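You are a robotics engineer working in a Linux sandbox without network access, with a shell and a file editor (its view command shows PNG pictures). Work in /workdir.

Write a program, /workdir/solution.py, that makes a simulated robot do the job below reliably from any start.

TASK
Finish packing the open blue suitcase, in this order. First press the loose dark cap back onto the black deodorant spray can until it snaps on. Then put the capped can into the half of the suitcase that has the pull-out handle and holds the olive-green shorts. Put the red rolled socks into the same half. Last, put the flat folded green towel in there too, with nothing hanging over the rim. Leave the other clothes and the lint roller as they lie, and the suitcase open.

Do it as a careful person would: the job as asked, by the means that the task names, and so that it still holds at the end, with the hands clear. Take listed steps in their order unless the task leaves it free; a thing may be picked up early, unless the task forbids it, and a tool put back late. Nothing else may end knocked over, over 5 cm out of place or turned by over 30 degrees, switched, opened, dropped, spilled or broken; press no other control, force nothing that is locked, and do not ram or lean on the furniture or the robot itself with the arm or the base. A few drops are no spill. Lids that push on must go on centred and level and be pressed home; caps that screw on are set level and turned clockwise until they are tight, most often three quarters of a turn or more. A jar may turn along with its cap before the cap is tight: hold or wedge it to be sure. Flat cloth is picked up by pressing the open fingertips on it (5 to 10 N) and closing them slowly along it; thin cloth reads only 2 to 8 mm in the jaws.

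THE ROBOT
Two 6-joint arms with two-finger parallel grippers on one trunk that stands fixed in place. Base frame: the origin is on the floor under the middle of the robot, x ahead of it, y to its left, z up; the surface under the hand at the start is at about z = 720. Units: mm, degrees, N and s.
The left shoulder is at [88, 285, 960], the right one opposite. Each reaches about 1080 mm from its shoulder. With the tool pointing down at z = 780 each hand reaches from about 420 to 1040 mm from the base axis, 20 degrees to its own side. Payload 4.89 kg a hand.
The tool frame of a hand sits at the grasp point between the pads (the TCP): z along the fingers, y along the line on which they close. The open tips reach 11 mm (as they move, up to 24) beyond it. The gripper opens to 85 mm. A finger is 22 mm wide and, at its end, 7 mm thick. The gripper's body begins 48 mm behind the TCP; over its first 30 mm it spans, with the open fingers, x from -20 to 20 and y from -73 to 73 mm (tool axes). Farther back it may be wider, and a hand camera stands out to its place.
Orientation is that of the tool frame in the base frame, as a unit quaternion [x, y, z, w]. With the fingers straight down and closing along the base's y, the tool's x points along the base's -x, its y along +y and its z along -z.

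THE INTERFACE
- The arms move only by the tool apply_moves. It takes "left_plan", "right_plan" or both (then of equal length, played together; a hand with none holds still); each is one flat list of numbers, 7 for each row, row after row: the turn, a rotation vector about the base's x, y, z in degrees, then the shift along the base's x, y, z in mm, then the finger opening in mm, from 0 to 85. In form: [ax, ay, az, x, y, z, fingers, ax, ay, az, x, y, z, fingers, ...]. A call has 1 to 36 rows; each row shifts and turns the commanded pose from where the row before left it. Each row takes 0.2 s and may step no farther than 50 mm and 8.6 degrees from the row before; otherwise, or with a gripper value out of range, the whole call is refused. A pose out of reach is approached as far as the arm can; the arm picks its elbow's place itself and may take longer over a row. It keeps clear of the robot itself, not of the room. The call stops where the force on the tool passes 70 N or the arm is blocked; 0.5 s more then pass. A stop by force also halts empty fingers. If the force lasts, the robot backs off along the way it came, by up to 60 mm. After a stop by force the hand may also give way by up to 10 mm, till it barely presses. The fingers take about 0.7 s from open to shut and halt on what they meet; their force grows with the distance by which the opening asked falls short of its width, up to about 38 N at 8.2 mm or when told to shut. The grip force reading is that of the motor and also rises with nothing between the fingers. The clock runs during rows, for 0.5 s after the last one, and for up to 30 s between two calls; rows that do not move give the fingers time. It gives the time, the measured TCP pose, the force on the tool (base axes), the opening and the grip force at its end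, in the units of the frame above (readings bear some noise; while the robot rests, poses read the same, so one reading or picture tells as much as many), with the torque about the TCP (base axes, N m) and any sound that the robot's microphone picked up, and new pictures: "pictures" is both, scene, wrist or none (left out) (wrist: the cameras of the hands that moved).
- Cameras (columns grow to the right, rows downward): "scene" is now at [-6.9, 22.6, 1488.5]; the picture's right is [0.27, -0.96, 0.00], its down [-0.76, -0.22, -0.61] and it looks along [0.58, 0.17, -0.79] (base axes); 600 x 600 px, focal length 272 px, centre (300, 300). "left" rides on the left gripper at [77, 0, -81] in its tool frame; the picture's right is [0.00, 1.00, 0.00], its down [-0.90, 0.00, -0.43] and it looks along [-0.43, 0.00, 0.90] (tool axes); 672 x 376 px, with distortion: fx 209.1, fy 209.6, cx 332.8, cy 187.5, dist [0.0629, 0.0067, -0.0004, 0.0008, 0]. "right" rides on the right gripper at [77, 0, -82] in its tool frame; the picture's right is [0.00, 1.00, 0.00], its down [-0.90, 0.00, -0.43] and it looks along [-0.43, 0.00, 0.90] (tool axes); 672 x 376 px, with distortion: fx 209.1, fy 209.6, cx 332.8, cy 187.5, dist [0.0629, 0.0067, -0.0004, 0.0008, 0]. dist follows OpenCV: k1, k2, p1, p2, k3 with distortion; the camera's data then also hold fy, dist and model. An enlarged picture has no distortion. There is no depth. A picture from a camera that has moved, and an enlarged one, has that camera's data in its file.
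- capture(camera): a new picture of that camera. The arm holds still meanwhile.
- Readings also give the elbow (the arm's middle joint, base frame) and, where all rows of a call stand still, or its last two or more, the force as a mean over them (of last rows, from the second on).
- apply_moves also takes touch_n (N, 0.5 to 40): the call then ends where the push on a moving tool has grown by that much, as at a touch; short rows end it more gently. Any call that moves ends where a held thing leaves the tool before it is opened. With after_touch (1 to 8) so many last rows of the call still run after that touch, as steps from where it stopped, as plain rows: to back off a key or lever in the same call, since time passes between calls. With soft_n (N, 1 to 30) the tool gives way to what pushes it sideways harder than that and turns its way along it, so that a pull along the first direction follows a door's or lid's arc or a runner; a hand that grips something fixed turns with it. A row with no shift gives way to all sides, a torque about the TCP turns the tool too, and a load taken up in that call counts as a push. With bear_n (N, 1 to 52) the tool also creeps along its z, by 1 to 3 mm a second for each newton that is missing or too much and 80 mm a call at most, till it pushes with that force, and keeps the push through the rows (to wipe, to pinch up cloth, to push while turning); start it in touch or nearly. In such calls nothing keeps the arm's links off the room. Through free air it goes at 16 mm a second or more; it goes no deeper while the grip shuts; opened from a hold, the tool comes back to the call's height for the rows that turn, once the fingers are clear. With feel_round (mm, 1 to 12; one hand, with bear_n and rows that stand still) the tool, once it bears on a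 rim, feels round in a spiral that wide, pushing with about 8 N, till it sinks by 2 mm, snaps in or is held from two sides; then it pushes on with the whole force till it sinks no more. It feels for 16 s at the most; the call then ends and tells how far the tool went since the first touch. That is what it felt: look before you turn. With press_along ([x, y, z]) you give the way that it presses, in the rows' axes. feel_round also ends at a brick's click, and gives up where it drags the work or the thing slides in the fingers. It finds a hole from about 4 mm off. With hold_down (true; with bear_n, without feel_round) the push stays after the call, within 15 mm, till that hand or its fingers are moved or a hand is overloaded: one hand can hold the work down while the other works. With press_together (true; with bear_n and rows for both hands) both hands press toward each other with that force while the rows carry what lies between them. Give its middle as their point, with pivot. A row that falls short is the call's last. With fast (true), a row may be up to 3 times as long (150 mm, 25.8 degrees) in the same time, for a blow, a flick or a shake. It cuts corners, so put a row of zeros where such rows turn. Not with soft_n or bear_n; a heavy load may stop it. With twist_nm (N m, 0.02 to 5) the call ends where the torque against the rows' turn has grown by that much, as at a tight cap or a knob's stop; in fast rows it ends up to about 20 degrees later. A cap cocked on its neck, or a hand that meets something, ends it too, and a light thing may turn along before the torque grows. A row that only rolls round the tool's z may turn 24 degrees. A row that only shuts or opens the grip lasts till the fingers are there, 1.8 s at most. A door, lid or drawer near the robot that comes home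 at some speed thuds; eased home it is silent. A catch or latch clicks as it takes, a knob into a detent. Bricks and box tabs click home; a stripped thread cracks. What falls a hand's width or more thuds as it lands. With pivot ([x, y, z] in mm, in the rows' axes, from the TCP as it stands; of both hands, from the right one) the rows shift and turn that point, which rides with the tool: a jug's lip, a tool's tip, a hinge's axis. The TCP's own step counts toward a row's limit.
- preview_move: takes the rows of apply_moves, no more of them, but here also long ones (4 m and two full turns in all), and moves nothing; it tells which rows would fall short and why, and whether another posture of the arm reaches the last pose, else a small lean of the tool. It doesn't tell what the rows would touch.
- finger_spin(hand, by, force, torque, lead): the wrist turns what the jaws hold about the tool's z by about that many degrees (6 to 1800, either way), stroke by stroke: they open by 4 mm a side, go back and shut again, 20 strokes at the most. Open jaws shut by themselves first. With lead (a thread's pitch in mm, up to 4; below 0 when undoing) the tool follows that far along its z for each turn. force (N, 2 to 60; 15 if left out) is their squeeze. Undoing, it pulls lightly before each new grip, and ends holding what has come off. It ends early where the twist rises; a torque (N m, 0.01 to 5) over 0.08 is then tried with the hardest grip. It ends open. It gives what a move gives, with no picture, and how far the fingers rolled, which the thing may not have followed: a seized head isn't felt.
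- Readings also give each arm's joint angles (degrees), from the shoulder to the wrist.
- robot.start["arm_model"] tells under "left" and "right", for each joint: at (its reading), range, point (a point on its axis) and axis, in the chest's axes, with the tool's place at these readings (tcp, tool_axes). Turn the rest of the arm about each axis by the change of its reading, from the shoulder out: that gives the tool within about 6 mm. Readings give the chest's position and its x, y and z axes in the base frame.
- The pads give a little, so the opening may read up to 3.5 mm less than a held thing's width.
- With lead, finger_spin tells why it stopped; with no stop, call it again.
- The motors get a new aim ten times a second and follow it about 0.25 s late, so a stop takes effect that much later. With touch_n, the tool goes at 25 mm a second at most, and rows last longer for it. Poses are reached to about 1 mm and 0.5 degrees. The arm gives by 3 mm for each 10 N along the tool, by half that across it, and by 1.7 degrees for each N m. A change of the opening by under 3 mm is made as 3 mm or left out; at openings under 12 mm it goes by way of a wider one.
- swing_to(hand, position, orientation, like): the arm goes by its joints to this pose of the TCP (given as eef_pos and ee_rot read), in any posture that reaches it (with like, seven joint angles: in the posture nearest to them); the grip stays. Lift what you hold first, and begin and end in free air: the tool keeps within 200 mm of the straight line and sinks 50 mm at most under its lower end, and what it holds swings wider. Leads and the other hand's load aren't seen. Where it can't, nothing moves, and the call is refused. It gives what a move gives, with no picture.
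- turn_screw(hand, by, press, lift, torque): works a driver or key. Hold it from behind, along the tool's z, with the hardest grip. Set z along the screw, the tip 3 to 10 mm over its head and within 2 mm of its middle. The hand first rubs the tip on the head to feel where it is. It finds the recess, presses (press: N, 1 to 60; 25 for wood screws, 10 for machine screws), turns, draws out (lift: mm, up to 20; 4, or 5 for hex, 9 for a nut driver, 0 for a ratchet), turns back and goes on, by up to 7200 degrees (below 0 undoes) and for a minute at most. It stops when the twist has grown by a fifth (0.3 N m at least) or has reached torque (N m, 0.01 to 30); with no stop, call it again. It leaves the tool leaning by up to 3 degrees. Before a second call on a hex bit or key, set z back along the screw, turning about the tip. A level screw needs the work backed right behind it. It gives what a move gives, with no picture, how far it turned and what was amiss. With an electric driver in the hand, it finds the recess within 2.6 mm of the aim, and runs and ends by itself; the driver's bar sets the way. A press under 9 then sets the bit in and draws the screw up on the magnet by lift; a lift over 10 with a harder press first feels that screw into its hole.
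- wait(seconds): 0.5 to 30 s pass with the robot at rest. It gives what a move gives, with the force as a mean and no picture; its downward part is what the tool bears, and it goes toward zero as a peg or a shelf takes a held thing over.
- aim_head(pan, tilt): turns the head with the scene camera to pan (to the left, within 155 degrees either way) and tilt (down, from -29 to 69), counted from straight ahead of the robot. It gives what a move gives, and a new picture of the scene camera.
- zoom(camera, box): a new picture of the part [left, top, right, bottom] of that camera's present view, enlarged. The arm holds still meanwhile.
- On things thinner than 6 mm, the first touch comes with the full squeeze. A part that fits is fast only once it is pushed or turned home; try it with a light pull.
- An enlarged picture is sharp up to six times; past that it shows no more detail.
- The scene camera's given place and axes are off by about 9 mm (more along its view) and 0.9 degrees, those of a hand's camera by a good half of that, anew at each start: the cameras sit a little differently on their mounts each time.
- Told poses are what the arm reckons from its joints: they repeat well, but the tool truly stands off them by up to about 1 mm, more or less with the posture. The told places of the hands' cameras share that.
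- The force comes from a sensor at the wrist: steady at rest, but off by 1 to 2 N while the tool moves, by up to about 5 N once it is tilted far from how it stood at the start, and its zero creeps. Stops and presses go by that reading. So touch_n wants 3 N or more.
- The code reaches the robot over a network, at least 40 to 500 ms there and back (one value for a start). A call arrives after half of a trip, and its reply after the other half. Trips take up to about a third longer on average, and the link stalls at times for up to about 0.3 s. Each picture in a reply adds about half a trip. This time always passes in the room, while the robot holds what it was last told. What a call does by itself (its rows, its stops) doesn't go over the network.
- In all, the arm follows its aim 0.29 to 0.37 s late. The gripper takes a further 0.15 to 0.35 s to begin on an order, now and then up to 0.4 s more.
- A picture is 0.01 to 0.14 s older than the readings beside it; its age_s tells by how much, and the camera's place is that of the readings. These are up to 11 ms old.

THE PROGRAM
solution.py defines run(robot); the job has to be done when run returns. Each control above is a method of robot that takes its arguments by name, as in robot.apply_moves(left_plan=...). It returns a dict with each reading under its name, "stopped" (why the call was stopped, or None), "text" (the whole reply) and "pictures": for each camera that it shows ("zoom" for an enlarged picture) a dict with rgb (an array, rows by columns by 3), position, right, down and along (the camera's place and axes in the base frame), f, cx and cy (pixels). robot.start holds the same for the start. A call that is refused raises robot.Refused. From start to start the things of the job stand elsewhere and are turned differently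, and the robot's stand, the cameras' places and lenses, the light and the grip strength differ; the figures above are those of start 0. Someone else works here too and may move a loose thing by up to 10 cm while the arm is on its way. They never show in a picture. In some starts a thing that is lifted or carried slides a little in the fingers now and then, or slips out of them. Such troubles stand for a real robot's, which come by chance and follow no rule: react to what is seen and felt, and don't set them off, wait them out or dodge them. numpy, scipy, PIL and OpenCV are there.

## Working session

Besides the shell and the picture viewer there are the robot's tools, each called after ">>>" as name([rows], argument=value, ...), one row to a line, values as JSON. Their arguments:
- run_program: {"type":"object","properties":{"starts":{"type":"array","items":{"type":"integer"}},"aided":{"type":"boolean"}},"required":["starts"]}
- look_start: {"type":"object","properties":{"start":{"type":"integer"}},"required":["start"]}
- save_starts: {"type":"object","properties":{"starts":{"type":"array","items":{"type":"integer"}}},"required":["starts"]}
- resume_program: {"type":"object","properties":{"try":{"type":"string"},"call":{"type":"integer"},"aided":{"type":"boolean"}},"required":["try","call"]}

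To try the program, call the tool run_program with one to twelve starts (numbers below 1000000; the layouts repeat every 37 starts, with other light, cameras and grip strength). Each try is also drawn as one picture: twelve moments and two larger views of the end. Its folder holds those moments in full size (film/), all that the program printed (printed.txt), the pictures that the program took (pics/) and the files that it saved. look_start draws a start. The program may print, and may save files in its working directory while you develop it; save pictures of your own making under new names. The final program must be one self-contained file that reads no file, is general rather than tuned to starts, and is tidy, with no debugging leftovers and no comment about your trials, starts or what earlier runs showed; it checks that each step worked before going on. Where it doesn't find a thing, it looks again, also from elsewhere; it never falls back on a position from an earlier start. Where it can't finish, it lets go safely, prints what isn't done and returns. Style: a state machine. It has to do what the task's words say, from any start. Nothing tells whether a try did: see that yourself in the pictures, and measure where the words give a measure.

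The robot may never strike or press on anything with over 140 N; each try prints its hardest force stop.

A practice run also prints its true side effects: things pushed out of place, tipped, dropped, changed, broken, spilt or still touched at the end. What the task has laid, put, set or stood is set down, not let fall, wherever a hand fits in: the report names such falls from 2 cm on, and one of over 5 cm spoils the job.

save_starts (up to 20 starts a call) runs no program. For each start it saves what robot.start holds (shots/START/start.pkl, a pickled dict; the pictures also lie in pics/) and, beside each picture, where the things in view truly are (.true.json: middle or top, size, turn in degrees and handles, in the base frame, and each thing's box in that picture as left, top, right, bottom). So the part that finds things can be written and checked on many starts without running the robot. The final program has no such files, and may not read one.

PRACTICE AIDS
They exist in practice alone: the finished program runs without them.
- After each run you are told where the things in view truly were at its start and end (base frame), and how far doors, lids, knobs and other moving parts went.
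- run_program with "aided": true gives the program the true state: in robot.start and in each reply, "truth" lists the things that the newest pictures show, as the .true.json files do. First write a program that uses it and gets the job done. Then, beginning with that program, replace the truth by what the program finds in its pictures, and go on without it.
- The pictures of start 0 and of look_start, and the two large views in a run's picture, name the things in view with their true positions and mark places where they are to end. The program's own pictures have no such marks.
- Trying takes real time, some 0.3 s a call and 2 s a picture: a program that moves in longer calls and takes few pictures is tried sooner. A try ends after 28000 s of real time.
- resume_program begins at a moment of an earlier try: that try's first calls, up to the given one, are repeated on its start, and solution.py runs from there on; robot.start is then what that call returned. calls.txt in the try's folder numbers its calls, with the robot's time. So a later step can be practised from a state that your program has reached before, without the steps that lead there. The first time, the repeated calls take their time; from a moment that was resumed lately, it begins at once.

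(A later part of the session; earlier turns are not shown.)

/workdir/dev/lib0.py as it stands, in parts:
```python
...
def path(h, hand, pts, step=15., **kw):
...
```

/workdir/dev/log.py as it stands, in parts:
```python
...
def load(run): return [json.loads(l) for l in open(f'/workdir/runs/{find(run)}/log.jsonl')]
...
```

View /workdir/tmp/m.png

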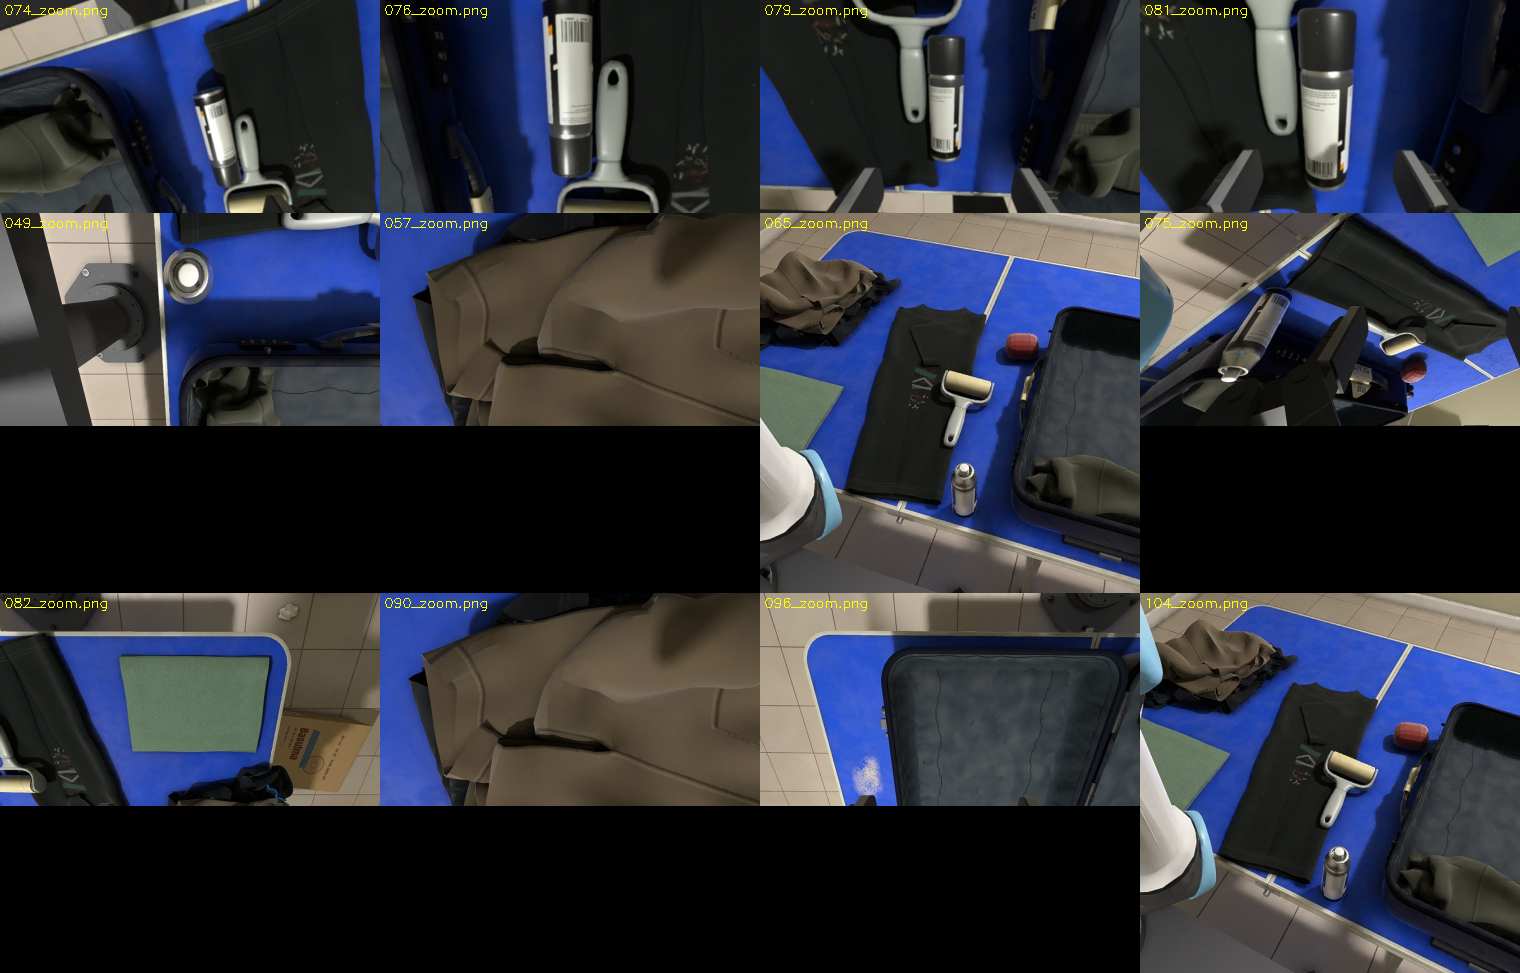

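```bash
cd /workdir && python3 - <<'EOF'
import sys; sys.path.insert(0,'dev'); from log import load
import numpy as np
for run,ns in (('018_start5',(63,65,71,73,79,81,87,89)),('016_start104',(68,70,77,79)),('018_start9',(82,84))):
    for d in load(run):
        if d['n'] in ns: print(run,d['n'],d.get('left_contact_force'),d.get('left_moment'),np.round(d.get('left_ee_rot',[0]),2))
EOF
python3 dev/log.py 018_start7 58 112 can,socks | grep -v '^[0-9]* zoom'| grep -v 'check' | cut -c1-175 | head -60
```

```text
018_start5 63 [-0.4, 0.1, 0.6] [-0.01, -0.04, 0.01] [ 1.    0.02  0.   -0.  ]
018_start5 65 [-0.7, 0.1, 2.7] [0.13, -0.09, 0.0] [ 1.    0.02  0.   -0.  ]
018_start5 71 [-0.2, -0.7, 0.5] [0.1, -0.03, 0.01] [ 1.    0.01 -0.    0.  ]
018_start5 73 [-0.3, 0.7, 1.8] [0.02, -0.02, 0.03] [ 1.    0.02 -0.   -0.  ]
018_start5 79 [0.0, -0.4, 0.3] [0.04, 0.01, 0.01] [ 1.    0.01 -0.    0.  ]
018_start5 81 [-0.5, 0.1, 2.3] [0.08, -0.05, 0.01] [ 1.    0.02  0.   -0.  ]
018_start5 87 [-0.1, -0.6, 0.5] [0.07, -0.02, -0.01] [ 1.    0.02 -0.    0.  ]
018_start5 89 [-1.1, 0.7, 2.9] [0.07, -0.1, 0.01] [1.   0.02 0.   0.  ]
016_start104 68 [0.3, 0.7, 1.7] [-0.04, 0.11, -0.03] [0.67 0.7  0.19 0.18]
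016_start104 70 [-0.1, 0.2, 1.2] [0.02, 0.05, 0.0] [0.67 0.7  0.19 0.18]
016_start104 77 [0.3, 0.5, 1.1] [-0.03, 0.09, -0.01] [0.67 0.7  0.18 0.18]
016_start104 79 [-0.8, 0.1, 0.9] [0.02, 0.02, 0.0] [0.67 0.7  0.19 0.18]
018_start9 82 [-0.3, 0.8, 0.5] [-0.11, -0.03, -0.01] [0.7  0.7  0.09 0.1 ]
018_start9 84 [-0.6, 1.1, 0.6] [-0.17, -0.06, -0.03] [0.7  0.7  0.09 0.09]
58 115.1 pack_can  [537.5,82.6,1007.9] Fz -0.1 w 33.1  heard: thud can[447,-48,781]t82 socks[750,170,748]t
     > ! Slipped the can slipped out of the fingers
59 116.6 pack_can  [537.5,82.6,1007.9] Fz 0.1 w 48.3  can[447,-48,781]t82 socks[750,170,748]t
60 117.7 pack_can  [537.5,82.6,1007.9] Fz -0.3 w 48.3  can[447,-48,781]t82 socks[750,170,748]t
61 121.0 size_up  [583.5,93.2,967.1] Fz 0.4 w 85.1  can[447,-48,781]t82 socks[750,170,748]t
     > best 0.31 0.27 ; best 0.50 0.49 ; spot can left None
63 126.5 size_up  [428.6,641.1,1100.1] Fz -0.4 w 85.1  can[447,-48,781]t82 socks[750,170,748]t
     > best 0.33 0.26 ; best 0.60 0.41 ; spot can scene capped [450.0, -68.6, 770.0] -141 err [3.0, -20.6, -11.0]
65 139.6 size_up  [450.2,-115.1,966.7] Fz 0.3 w 85.1  can[447,-48,781]t82 socks[750,170,748]t
     > best 0.24 0.22 ; best 0.61 0.58 ; spot can left capped [431.1, -59.6, 770.0] -146 err [-15.9, -11.6, -11.0] ; plan left o62.0 sl90.0 room -15 z [0.0, 0.0, -1.0] goal [7
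67 146.3 pack_can  [422.4,-59.5,852.8] Fz 0.4 w 0.0  can[447,-48,781]t82 socks[750,170,748]t
68 147.4 pack_can  [422.4,-59.6,852.8] Fz 0.5 w 0.0  can[447,-48,781]t82 socks[750,170,748]t
69 150.0 pack_can touch=3.5 [423.5,-60.4,828.8] Fz 1.4 w 0.0 stopped in row 9 (left ha can[448,-48,777]t84 socks[750,170,748]t
70 153.1 pack_can bear_=5.0 [465.4,-56.9,824.2] Fz 3.0 w 0.0  can[486,-38,774]t87 socks[750,170,748]t
71 154.4 pack_can  [465.3,-56.2,863.4] Fz 0.1 w 0.0  can[487,-37,776]t85 socks[750,170,748]t
72 156.4 pack_can  [384.5,-59.1,967.0] Fz -0.1 w 85.1  can[487,-37,776]t85 socks[750,170,748]t
     > best 0.33 0.30 ; best 0.50 0.43 ; spot can left None
74 164.6 pack_can  [431.4,640.5,1100.1] Fz 0.1 w 85.1  can[487,-37,776]t85 socks[750,170,748]t
     > best 0.32 0.28 ; best 0.57 0.57 ; spot can scene capped [495.3, -48.7, 770.0] -144 err [8.3, -11.7, -6.0]
76 177.6 pack_can  [493.9,-96.0,967.5] Fz 0.5 w 85.1  can[487,-37,776]t85 socks[750,170,748]t
     > best 0.23 0.22 ; best 0.71 0.70 ; spot can left capped [478.7, -42.9, 770.0] -146 err [-8.3, -5.9, -6.0] ; plan left o75.0 sl90.0 room 20 z [0.0, 0.0, -1.0] goal [734.0
78 183.8 pack_can  [478.4,-43.0,947.8] Fz 0.6 w 75.2  can[487,-37,776]t85 socks[750,170,748]t
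80 188.5 pack_can touch=4.0 [478.2,-42.8,867.3] Fz 0.4 w 75.2  can[487,-37,776]t85 socks[750,170,748]t
82 193.9 pack_can touch=4.0 [478.2,-43.3,771.7] Fz 0.8 w 75.2  can[487,-37,776]t85 socks[750,170,748]t
83 195.6 pack_can  [478.1,-43.3,771.9] Fz 1.0 w 46.7  can[486,-37,776]t85 socks[750,170,748]t
84 197.9 pack_can  [478.2,-42.7,954.8] Fz -1.6 w 46.7  can[486,-36,959]t85 socks[750,170,748]t
85 200.6 pack_can  [478.5,-42.8,955.1] Fz -1.5 w 46.7  can[478,-32,959]t86 socks[750,170,748]t
86 204.1 pack_can  [734.1,-120.6,842.4] Fz -1.0 w 46.7  can[734,-109,846]t86 socks[750,170,748]t
87 208.5 pack_can touch=4.5 [733.9,-120.9,768.5] Fz 0.3 w 46.7 stopped in row 18 (left h can[733,-110,773]t88 socks[750,170,748]t
88 210.0 pack_can  [733.8,-120.9,768.4] Fz 0.4 w 67.2  can[734,-110,770]t90 socks[750,170,748]t
89 212.5 pack_can  [733.7,-120.6,955.5] Fz 0.3 w 67.2  can[734,-110,770]t90 socks[750,170,748]t
90 214.4 pack_can  [735.6,-73.3,966.7] Fz 0.3 w 85.1  can[734,-110,770]t90 socks[750,170,748]t
     > best 0.28 0.28 ; best 0.83 0.83 ; spot can left capped [734.8, -116.8, 770.0] -90 err [0.8, -6.8, 0.0]
92 221.2 pack_socks  [428.6,639.5,1099.8] Fz 0.7 w 85.1  can[734,-110,770]t90 socks[750,170,748]t
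     > spot socks scene  [724.3, 150.6, 774.0] -168 err [-25.7, -19.4, 26.0]
94 225.7 pack_socks  [747.3,109.0,967.7] Fz 0.4 w 85.1  can[734,-110,770]t90 socks[750,170,748]t
     > spot socks left  [752.3, 169.9, 748.0] 104 err [2.3, -0.1, 0.0] ; plan left o80.0 sl90.0 room 18 z [0.0, 0.0, -1.0] goal [709.0, 20.0, 774.0]
96 228.1 pack_socks  [752.4,170.6,930.8] Fz 0.3 w 80.5  can[734,-110,770]t90 socks[750,170,748]t
98 233.1 pack_socks touch=4.0 [752.3,170.4,843.8] Fz 0.6 w 80.5  can[734,-110,770]t90 socks[750,170,748]t
100 238.5 pack_socks touch=4.0 [752.6,167.1,748.2] Fz 0.8 w 80.5  can[734,-110,770]t90 socks[750,170,748]t
101 240.4 pack_socks  [753.0,166.9,750.4] Fz 4.1 w 57.5  can[734,-110,770]t90 socks[752,170,748]t
102 242.9 pack_socks  [752.3,167.0,953.4] Fz -0.4 w 57.3  can[734,-110,770]t90 socks[751,170,951]t
103 245.3 pack_socks  [752.5,166.9,953.6] Fz -0.2 w 57.3  can[734,-110,770]t90 socks[749,169,951]t
104 249.8 pack_socks  [752.5,166.9,953.5] Fz -0.1 w 41.2  can[734,-110,770]t90 socks[752,167,748]t
     > ! Slipped the socks slipped out of the fingers
105 251.3 pack_socks  [752.5,166.9,953.5] Fz -0.1 w 55.9  can[734,-110,770]t90 socks[752,167,748]t
106 252.4 pack_socks  [752.5,166.8,955.5] Fz 0.2 w 55.9  can[734,-110,770]t90 socks[752,167,748]t
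107 254.3 pack_socks  [792.1,142.6,966.9] Fz 0.2 w 85.1  can[734,-110,770]t90 socks[752,167,748]t
     > spot socks left  [753.8, 166.2, 748.0] 151 err [1.8, -0.8, 0.0] ; plan left o80.0 sl75.0 room 14 z [0.23, -0.12, -0.97] goal [709.0, 20.0, 774.0]
109 256.8 pack_socks  [739.9,173.5,929.6] Fz -0.3 w 80.0  can[734,-110,770]t90 socks[752,167,748]t
111 261.8 pack_socks touch=4.0 [740.5,173.1,841.8] Fz 0.1 w 80.0  can[734,-110,770]t90 socks[752,167,748]t
```

```bash
cd /workdir && ls && cat build.sh && wc -l src/*
```

```text
__pycache__
build.sh
dev
pics
runs
shots
solution.py
src
start0
tmp
tools_a.py
tools_b.py
#!/bin/bash
cd /workdir
cat src/[a-h]_*.py > solution.py
[ "$1" = dev ] && cat ${2:-} dev/logwrap.py >> solution.py </dev/null
python3 -m py_compile solution.py && wc -l solution.py
   84 src/a_head.py
  207 src/b_arm.py
  111 src/c_room.py
  237 src/d_picture.py
  269 src/e_eyes.py
   94 src/f_plan.py
  359 src/g_job.py
 1361 total
```

```bash
cd /workdir && cat src/a_head.py src/b_arm.py src/c_room.py
```

```text
"""Cap the deodorant can, then pack the can, the socks and the towel into the suitcase.

Lengths are in mm, angles in degrees, forces in N; places are in the robot's base frame.
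"""
import math
import re
from collections import Counter
from dataclasses import dataclass, replace
from enum import Enum, auto

import cv2
import numpy as np
from scipy import ndimage, optimize
from scipy.spatial.transform import Rotation

# Sizes of the things of the job.
TABLE_Z = 720.0
RADIUS = 24.0                   # of the can and of its cap
CAP_HEIGHT = 43.0
BODY_HEIGHT = 124.0             # the cap's seat on the can
COLLAR_HEIGHT = 141.0           # the metal ring round the nozzle
COLLAR_RADIUS = 16.0
BARE_HEIGHT = 154.0
CAPPED_HEIGHT = BODY_HEIGHT + CAP_HEIGHT
SOCKS_RADIUS = 28.0
SOCKS_LENGTH = 76.0
TOWEL_SIZE = (300.0, 210.0)
TOWEL_THICKNESS = 9.0
HALF_SIZE = np.array([547.0, 395.0])    # one half of the suitcase, over its rim
HALF_GAP = 6.0
CORNER_RADIUS = 56.0
WALL = 10.5
RIM_Z = TABLE_Z + 120.0
LINING_Z = TABLE_Z + 26.0
SHORTS_Z = LINING_Z + 40.0

# The robot's build.
SHOULDER_Z = 960.0
UPPER_ARM, FOREARM = 425.0, 392.0
WRIST_SIDE, WRIST_AHEAD, WRIST_TO_TCP = 134.0, 100.0, 242.0
OPEN = 85.0
TRAVEL_Z = TABLE_Z + 235.0      # above all that stands on the table

UP = np.array([0.0, 0.0, 1.0])


# ---------------------------------------------------------------- geometry

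def unit(v):
    return np.asarray(v, float) / np.linalg.norm(v)


def heading(degrees):
    """Level unit vector with this azimuth."""
    return np.array([math.cos(math.radians(degrees)), math.sin(math.radians(degrees)), 0.0])


def azimuth(v):
    return math.degrees(math.atan2(v[1], v[0]))


def at_height(p, z):
    return np.array([p[0], p[1], z], float)


def apart(p, q):
    """Level distance between two places."""
    return math.hypot(p[0] - q[0], p[1] - q[1])


def turned(axis, degrees):
    return Rotation.from_rotvec(unit(axis) * degrees, degrees=True).as_matrix()


def tool_axes(camera_side, tilt=0.0):
    """Tool pointing down with its camera toward this azimuth, its tip then swung that way by tilt."""
    x = heading(camera_side)
    y = np.cross(-UP, x)
    return turned(y, tilt) @ np.column_stack([x, y, -UP])


def tip_reach(opening):
    """How far the fingertips stand beyond the TCP."""
    return 24.0 - 13.0 * (opening / OPEN) ** 2


# ---------------------------------------------------------------- the arms

class Failed(Exception):
    """A step did not work out; the message says why."""


class Slipped(Failed):
    """What a hand held has left its fingers."""

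    def __init__(self, name, place):
        super().__init__(f"the {name} slipped out of the fingers")
        self.name, self.place = name, place


class Arm:
    """One arm: its reach, its motions and its latest readings."""

    def __init__(self, link, name):
        self.link, self.name = link, name
        self.side = 1.0 if name == "left" else -1.0
        self.base = np.array([60.0, 420.0 * self.side, SHOULDER_Z])
        self.opening = OPEN
        self.holding = None
        self.rest = (np.array([430.0, 640.0 * self.side, 1100.0]), tool_axes(180.0))

    def reading(self, key):
        return self.link.readings[f"{self.name}_{key}"]

    @property
    def place(self):
        return np.array(self.reading("eef_pos"), float)

    @property
    def axes(self):
        return Rotation.from_quat(self.reading("ee_rot")).as_matrix()

    @property
    def width(self):
        return float(self.reading("gripper_width"))

    def _wrist(self, place, pointing):
        """The wrist's centre, the arm plane's outward and sideways directions, and the wrist's axis."""
        centre = place - WRIST_TO_TCP * pointing
        distance = max(apart(centre, self.base), WRIST_SIDE)
        outward = heading(azimuth(centre - self.base) + self.side * math.degrees(math.asin(WRIST_SIDE / distance)))
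        sideways = np.cross(UP, outward)
        return centre, outward, sideways, np.cross(pointing, sideways)

    def roll(self, place, axes):
        """The last joint's angle at a pose."""
        zero = -unit(self._wrist(place, axes[:, 2])[3])
        return math.degrees(math.atan2(np.cross(zero, axes[:, 0]) @ axes[:, 2], zero @ axes[:, 0]))

    def ease(self, place, axes):
        """How far a pose lies inside the arm's reach, roughly in mm; below 0 it lies outside."""
        centre, outward, _, axis = self._wrist(place, axes[:, 2])
        arm = centre - WRIST_AHEAD * unit(axis) - self.base
        stretch = math.hypot(arm @ outward, arm[2])
        return min(UPPER_ARM + FOREARM - 3.0 - stretch, stretch - 150.0, apart(centre, self.base) - 215.0,
                   3.0 * (170.0 - abs(self.roll(place, axes))), 200.0 * (np.linalg.norm(axis) - 0.35))

    def shape(self, place, axes, opening):
        """Balls (centres, radii) that cover the hand, its camera and the wrist at a pose."""
        half, tip = opening / 2.0, tip_reach(opening)
        finger = [(x, half + 4.0, tip - z, 5.0) for x in (-6.0, 6.0) for z in (5.0, 17.0, 29.0)]
        finger += [(0.0, half + 11.0, tip - 42.0, 14.0), (0.0, 0.75 * half + 22.0, tip - 62.0, 20.0),
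                   (0.0, 0.25 * half + 42.0, -76.0, 20.0), (0.0, 20.0, -70.0, 20.0)]
        balls = np.array([(x, s * y, z, r) for x, y, z, r in finger for s in (-1.0, 1.0)]
                         + [(0.0, 0.0, -112.0, 42.0), (0.0, 0.0, -160.0, 46.0), (0.0, 0.0, -WRIST_TO_TCP, 62.0),
                            (82.0, 0.0, -93.0, 26.0), (55.0, 0.0, -110.0, 14.0)])
        centre, _, sideways, axis = self._wrist(place, axes[:, 2])
        inner = centre - WRIST_AHEAD * unit(axis)
        joints = [inner, inner + self.side * 127.0 * sideways]
        return np.vstack([place + balls[:, :3] @ axes.T, joints]), np.append(balls[:, 3], [62.0, 62.0])

    def _between(self, start, end, share):
        """The pose part way between two others, the last joint turning within its range."""
        (p0, a0), (p1, a1) = start, end
        place, pointing = p0 + share * (p1 - p0), unit(a0[:, 2] + share * (a1[:, 2] - a0[:, 2]))
        roll = (1.0 - share) * self.roll(p0, a0) + share * self.roll(p1, a1)
        x = turned(pointing, roll) @ -unit(self._wrist(place, pointing)[3])
        return place, np.column_stack([x, np.cross(pointing, x), pointing])

    def _leg(self, start, end, step):
        """Rows from one pose to another."""
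        turn = Rotation.from_matrix(end[1] @ start[1].T).as_rotvec(degrees=True)
        if np.linalg.norm(turn) < 30.0 and abs(self.roll(*start) - self.roll(*end)) < 180.0:
            count = max(1, math.ceil(np.linalg.norm(end[0] - start[0]) / step), math.ceil(np.linalg.norm(turn) / 7.0))
            return [[*(turn / count), *((end[0] - start[0]) / count), self.opening]] * count
        count = max(4, math.ceil(np.linalg.norm(end[0] - start[0]) / step))
        while True:
            poses = [self._between(start, end, share) for share in np.linspace(0.0, 1.0, count + 1)]
            rows = [[*Rotation.from_matrix(b[1] @ a[1].T).as_rotvec(degrees=True), *(b[0] - a[0]), self.opening]
                    for a, b in zip(poses, poses[1:])]
            if max(np.linalg.norm(row[:3]) for row in rows) <= 8.0:
                return rows
            count += 2

    def _play(self, rows, **options):
        """Runs rows, in as many calls as they need, and tells why they stopped early, if they did."""
        for first in range(0, len(rows), 36):
            plan = [float(v) for row in rows[first:first + 36] for v in row]
            stopped = self.link.call("apply_moves", **{f"{self.name}_plan": plan}, **options)["stopped"]
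            if self.holding and ("left the tool" in (stopped or "") or self.width < self.holding[1]):
                name, self.holding = self.holding[0], None
                raise Slipped(name, self.place)
            if stopped:
                return stopped
        return None

    def _rows(self, poses, step):
        rows, last = [], (self.place, self.axes)
        for place, axes in poses:
            pose = (np.array(place, float), last[1] if axes is None else axes)
            rows += self._leg(last, pose, step)
            last = pose
        return rows

    def follow(self, poses, step=45.0):
        """Goes through poses (place, axes or None) in free air."""
        stopped = self._play(self._rows(poses, step))
        if stopped and np.linalg.norm(self.place - poses[-1][0]) > 10.0:
            raise Failed(f"the {self.name} arm was stopped on its way ({stopped})")

    def go(self, place, axes=None, step=45.0):
        self.follow([(place, axes)], step)

    def settle(self, place, axes):
        """Goes to a pose and takes up what is left of the way."""
        self.go(place, axes, 25.0)
        if np.linalg.norm(self.place - place) > 1.2:
            self.go(place, axes, 25.0)

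    def feel_to(self, place, force, step=5.0):
        """Moves slowly toward a place; tells whether it touched something first."""
        return self._play(self._rows([(place, None)], step), touch_n=force) is not None

    def bear(self, force, rows, openings=()):
        """Pushes along the tool with this force, standing still or while the fingers shut."""
        plan = [[0.0] * 6 + [self.opening]] * rows + [[0.0] * 6 + [width] for width in openings]
        self.opening = plan[-1][-1]
        self._play(plan, bear_n=force)

    def drag(self, shift, force):
        """Moves level while it pushes down with this force."""
        self._play(self._rows([(self.place + shift, None)], 4.0), bear_n=force)

    def fingers(self, opening):
        """Opens or shuts the fingers and waits till they rest."""
        self.opening = float(opening)
        self._play([[0.0] * 6 + [self.opening]])
        if abs(self.width - opening) > 2.0 and self.reading("grasp_force") < 15.0:
            self.link.call("wait", seconds=0.8)

    def let_go(self, opening):
        self.holding = None
        self.fingers(opening)

    def travel(self, place, axes, height=TRAVEL_Z, step=45.0):
        """Goes to a pose by a way that keeps at least this high."""
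        start, poses = self.place, []
        if apart(start, place) > 25.0 or Rotation.from_matrix(axes @ self.axes.T).magnitude() > 0.2:
            if start[2] < height - 5.0:
                poses.append((at_height(start, height), None))
            if place[2] < height - 5.0:
                poses.append((at_height(place, height), axes))
        self.follow(poses + [(place, axes)], step)

    def park(self):
        if np.linalg.norm(self.place - self.rest[0]) > 5.0:
            self.travel(*self.rest)


class Link:
    """Passes calls on to the robot, keeps its latest readings and sounds, and lets one arm work at a time."""

    def __init__(self, robot):
        self.robot = robot
        self.readings = dict(robot.start)
        self.heard = []
        self.arms = Arm(self, "left"), Arm(self, "right")

    @property
    def snapped(self):
        """Whether the cap was heard to snap on, and not to pop off since."""
        return self.heard[-1:] == ["snap"]

    def use(self, arm):
        if arm is not self.arm:
            self.arm.park()
        self.arm = arm
        return arm

    def park(self):
        for arm in self.arms:
            arm.park()

    def call(self, control, **arguments):
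        reply = getattr(self.robot, control)(**arguments)
        self.readings.update(reply)
        for line in reply["text"].splitlines():
            if line.startswith("heard"):
                self.heard += re.findall("snap|pop", line)
        return reply


# ---------------------------------------------------------------- the room

@dataclass
class Thing:
    """Where a loose thing lies."""
    centre: np.ndarray
    axis: np.ndarray            # toward the head of the can or the cap, else its long way
    shape: object = None

    @property
    def upright(self):
        """Whether it stands on one of its ends."""
        return abs(self.axis[2]) > 0.9

    @property
    def top(self):
        return self.centre + (self.shape.length / 2.0 if self.upright else self.shape.radius) * UP

    def shifted(self, shift):
        return replace(self, centre=self.centre + shift)

    def spine(self):
        """Places along its axis, from foot to head."""
        half = max(self.shape.length / 2.0 - self.shape.radius, 0.0)
        return self.centre + np.linspace(-half, half, 5)[:, None] * self.axis

    def posts(self):
        """Upright posts (place, radius, top) that cover it."""
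        if self.upright:
            foot = self.centre[2] - self.shape.length / 2.0
            return [(self.centre, radius, foot + height + 4.0) for height, radius in self.shape.profile[1:]]
        return [(place, self.shape.radius + 3.0, place[2] + self.shape.radius) for place in self.spine()]


@dataclass
class Cloth(Thing):
    """Where a cloth lies, and the places that it covers."""
    places: np.ndarray = None
    flat: bool = False


def prism_distance(level, above):
    """Distance from an upright solid, given the level distance from its side and the height over its top."""
    return np.where(level > 0.0, np.hypot(level, np.maximum(above, 0.0)), np.maximum(level, above))


@dataclass
class Half:
    """One half of the open suitcase."""
    centre: np.ndarray
    yaw: float                  # of its long side, pointing away from the robot
    hinge: float = -1.0         # the side on which the other half lies: +1 left, -1 right
    shorts: tuple = (0.0, 0.0)  # the lowest and the highest (along, across) that the shorts cover

    def point(self, along, across, z=RIM_Z):
        return at_height(self.centre + along * heading(self.yaw) + across * heading(self.yaw + 90.0), z)

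    def local(self, points):
        offset = np.asarray(points, float)[..., :2] - self.centre[:2]
        return offset @ np.column_stack([heading(self.yaw)[:2], heading(self.yaw + 90.0)[:2]])

    def other(self):
        return Half(self.point(0.0, self.hinge * (HALF_SIZE[1] + HALF_GAP), 0.0), self.yaw, -self.hinge)

    def rim(self, inset=0.0):
        """Points along the rim, so far within its outer edge, and its direction at each."""
        (a, b), shares = HALF_SIZE / 2.0 - CORNER_RADIUS, np.linspace(-1.0, 1.0, 10)
        marks = [(a, share * b, 0.0) for share in shares] + [(share * a, b, 90.0) for share in shares]
        marks += [(a, b, 30.0), (a, b, 60.0), (-a, b, 120.0), (-a, b, 150.0)]
        marks += [(-along, -across, angle + 180.0) for along, across, angle in marks]
        points = [self.point(x, y) + (CORNER_RADIUS - inset) * heading(self.yaw + angle) for x, y, angle in marks]
        return np.array(points), np.array([heading(self.yaw + angle + 90.0) for _, _, angle in marks])

    def outside(self, points):
        """Level distance of points from the rim's outer edge, below 0 within it."""
        q = np.abs(self.local(points)) - (HALF_SIZE / 2.0 - CORNER_RADIUS)
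        return np.linalg.norm(np.maximum(q, 0.0), axis=-1) + np.minimum(q.max(axis=-1), 0.0) - CORNER_RADIUS

    def beside(self, points):
        """Level distance of points from the whole suitcase, below 0 within it."""
        return np.minimum(self.outside(points), self.other().outside(points))

    def holds(self, points, margin=0.0):
        return bool(np.all(self.outside(points) < -WALL - margin))

    def floor(self, points):
        """The height of what lies under points: the table, the lining or the shorts."""
        local = self.local(points)
        on_shorts = np.all((local > self.shorts[0]) & (local < self.shorts[1]), axis=-1)
        return np.where(on_shorts, SHORTS_Z, np.where(self.beside(points) < 0.0, LINING_Z, TABLE_Z))

    def _obstacles(self, points, posts):
        """The level distance of points from the walls, the side handle and each upright post, with their heights."""
        along, across = self.local(points).T
        handle = np.maximum(np.abs(along) - 105.0, np.abs(across + self.hinge * (HALF_SIZE[1] / 2.0 + 12.0)) - 16.0)
        walls = np.abs(self.beside(points) + WALL / 2.0) - WALL / 2.0
        return [(walls, RIM_Z), (handle, RIM_Z)] + [
            (np.linalg.norm(points[:, :2] - place[:2], axis=1) - radius, top) for place, radius, top in posts]

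    def level_gap(self, points, posts=()):
        return np.min([level for level, _ in self._obstacles(points, posts)], axis=0)

    def clearance(self, balls, posts=()):
        """The least gap between balls and the floor or any obstacle."""
        centres, radii = balls
        heights = centres[:, 2]
        gaps = [prism_distance(level, heights - top) for level, top in self._obstacles(centres, posts)]
        gaps.append(heights - self.floor(centres) + np.where(radii > 15.0, -10.0, 8.0))
        return float((np.min(gaps, axis=0) - radii).min())
```

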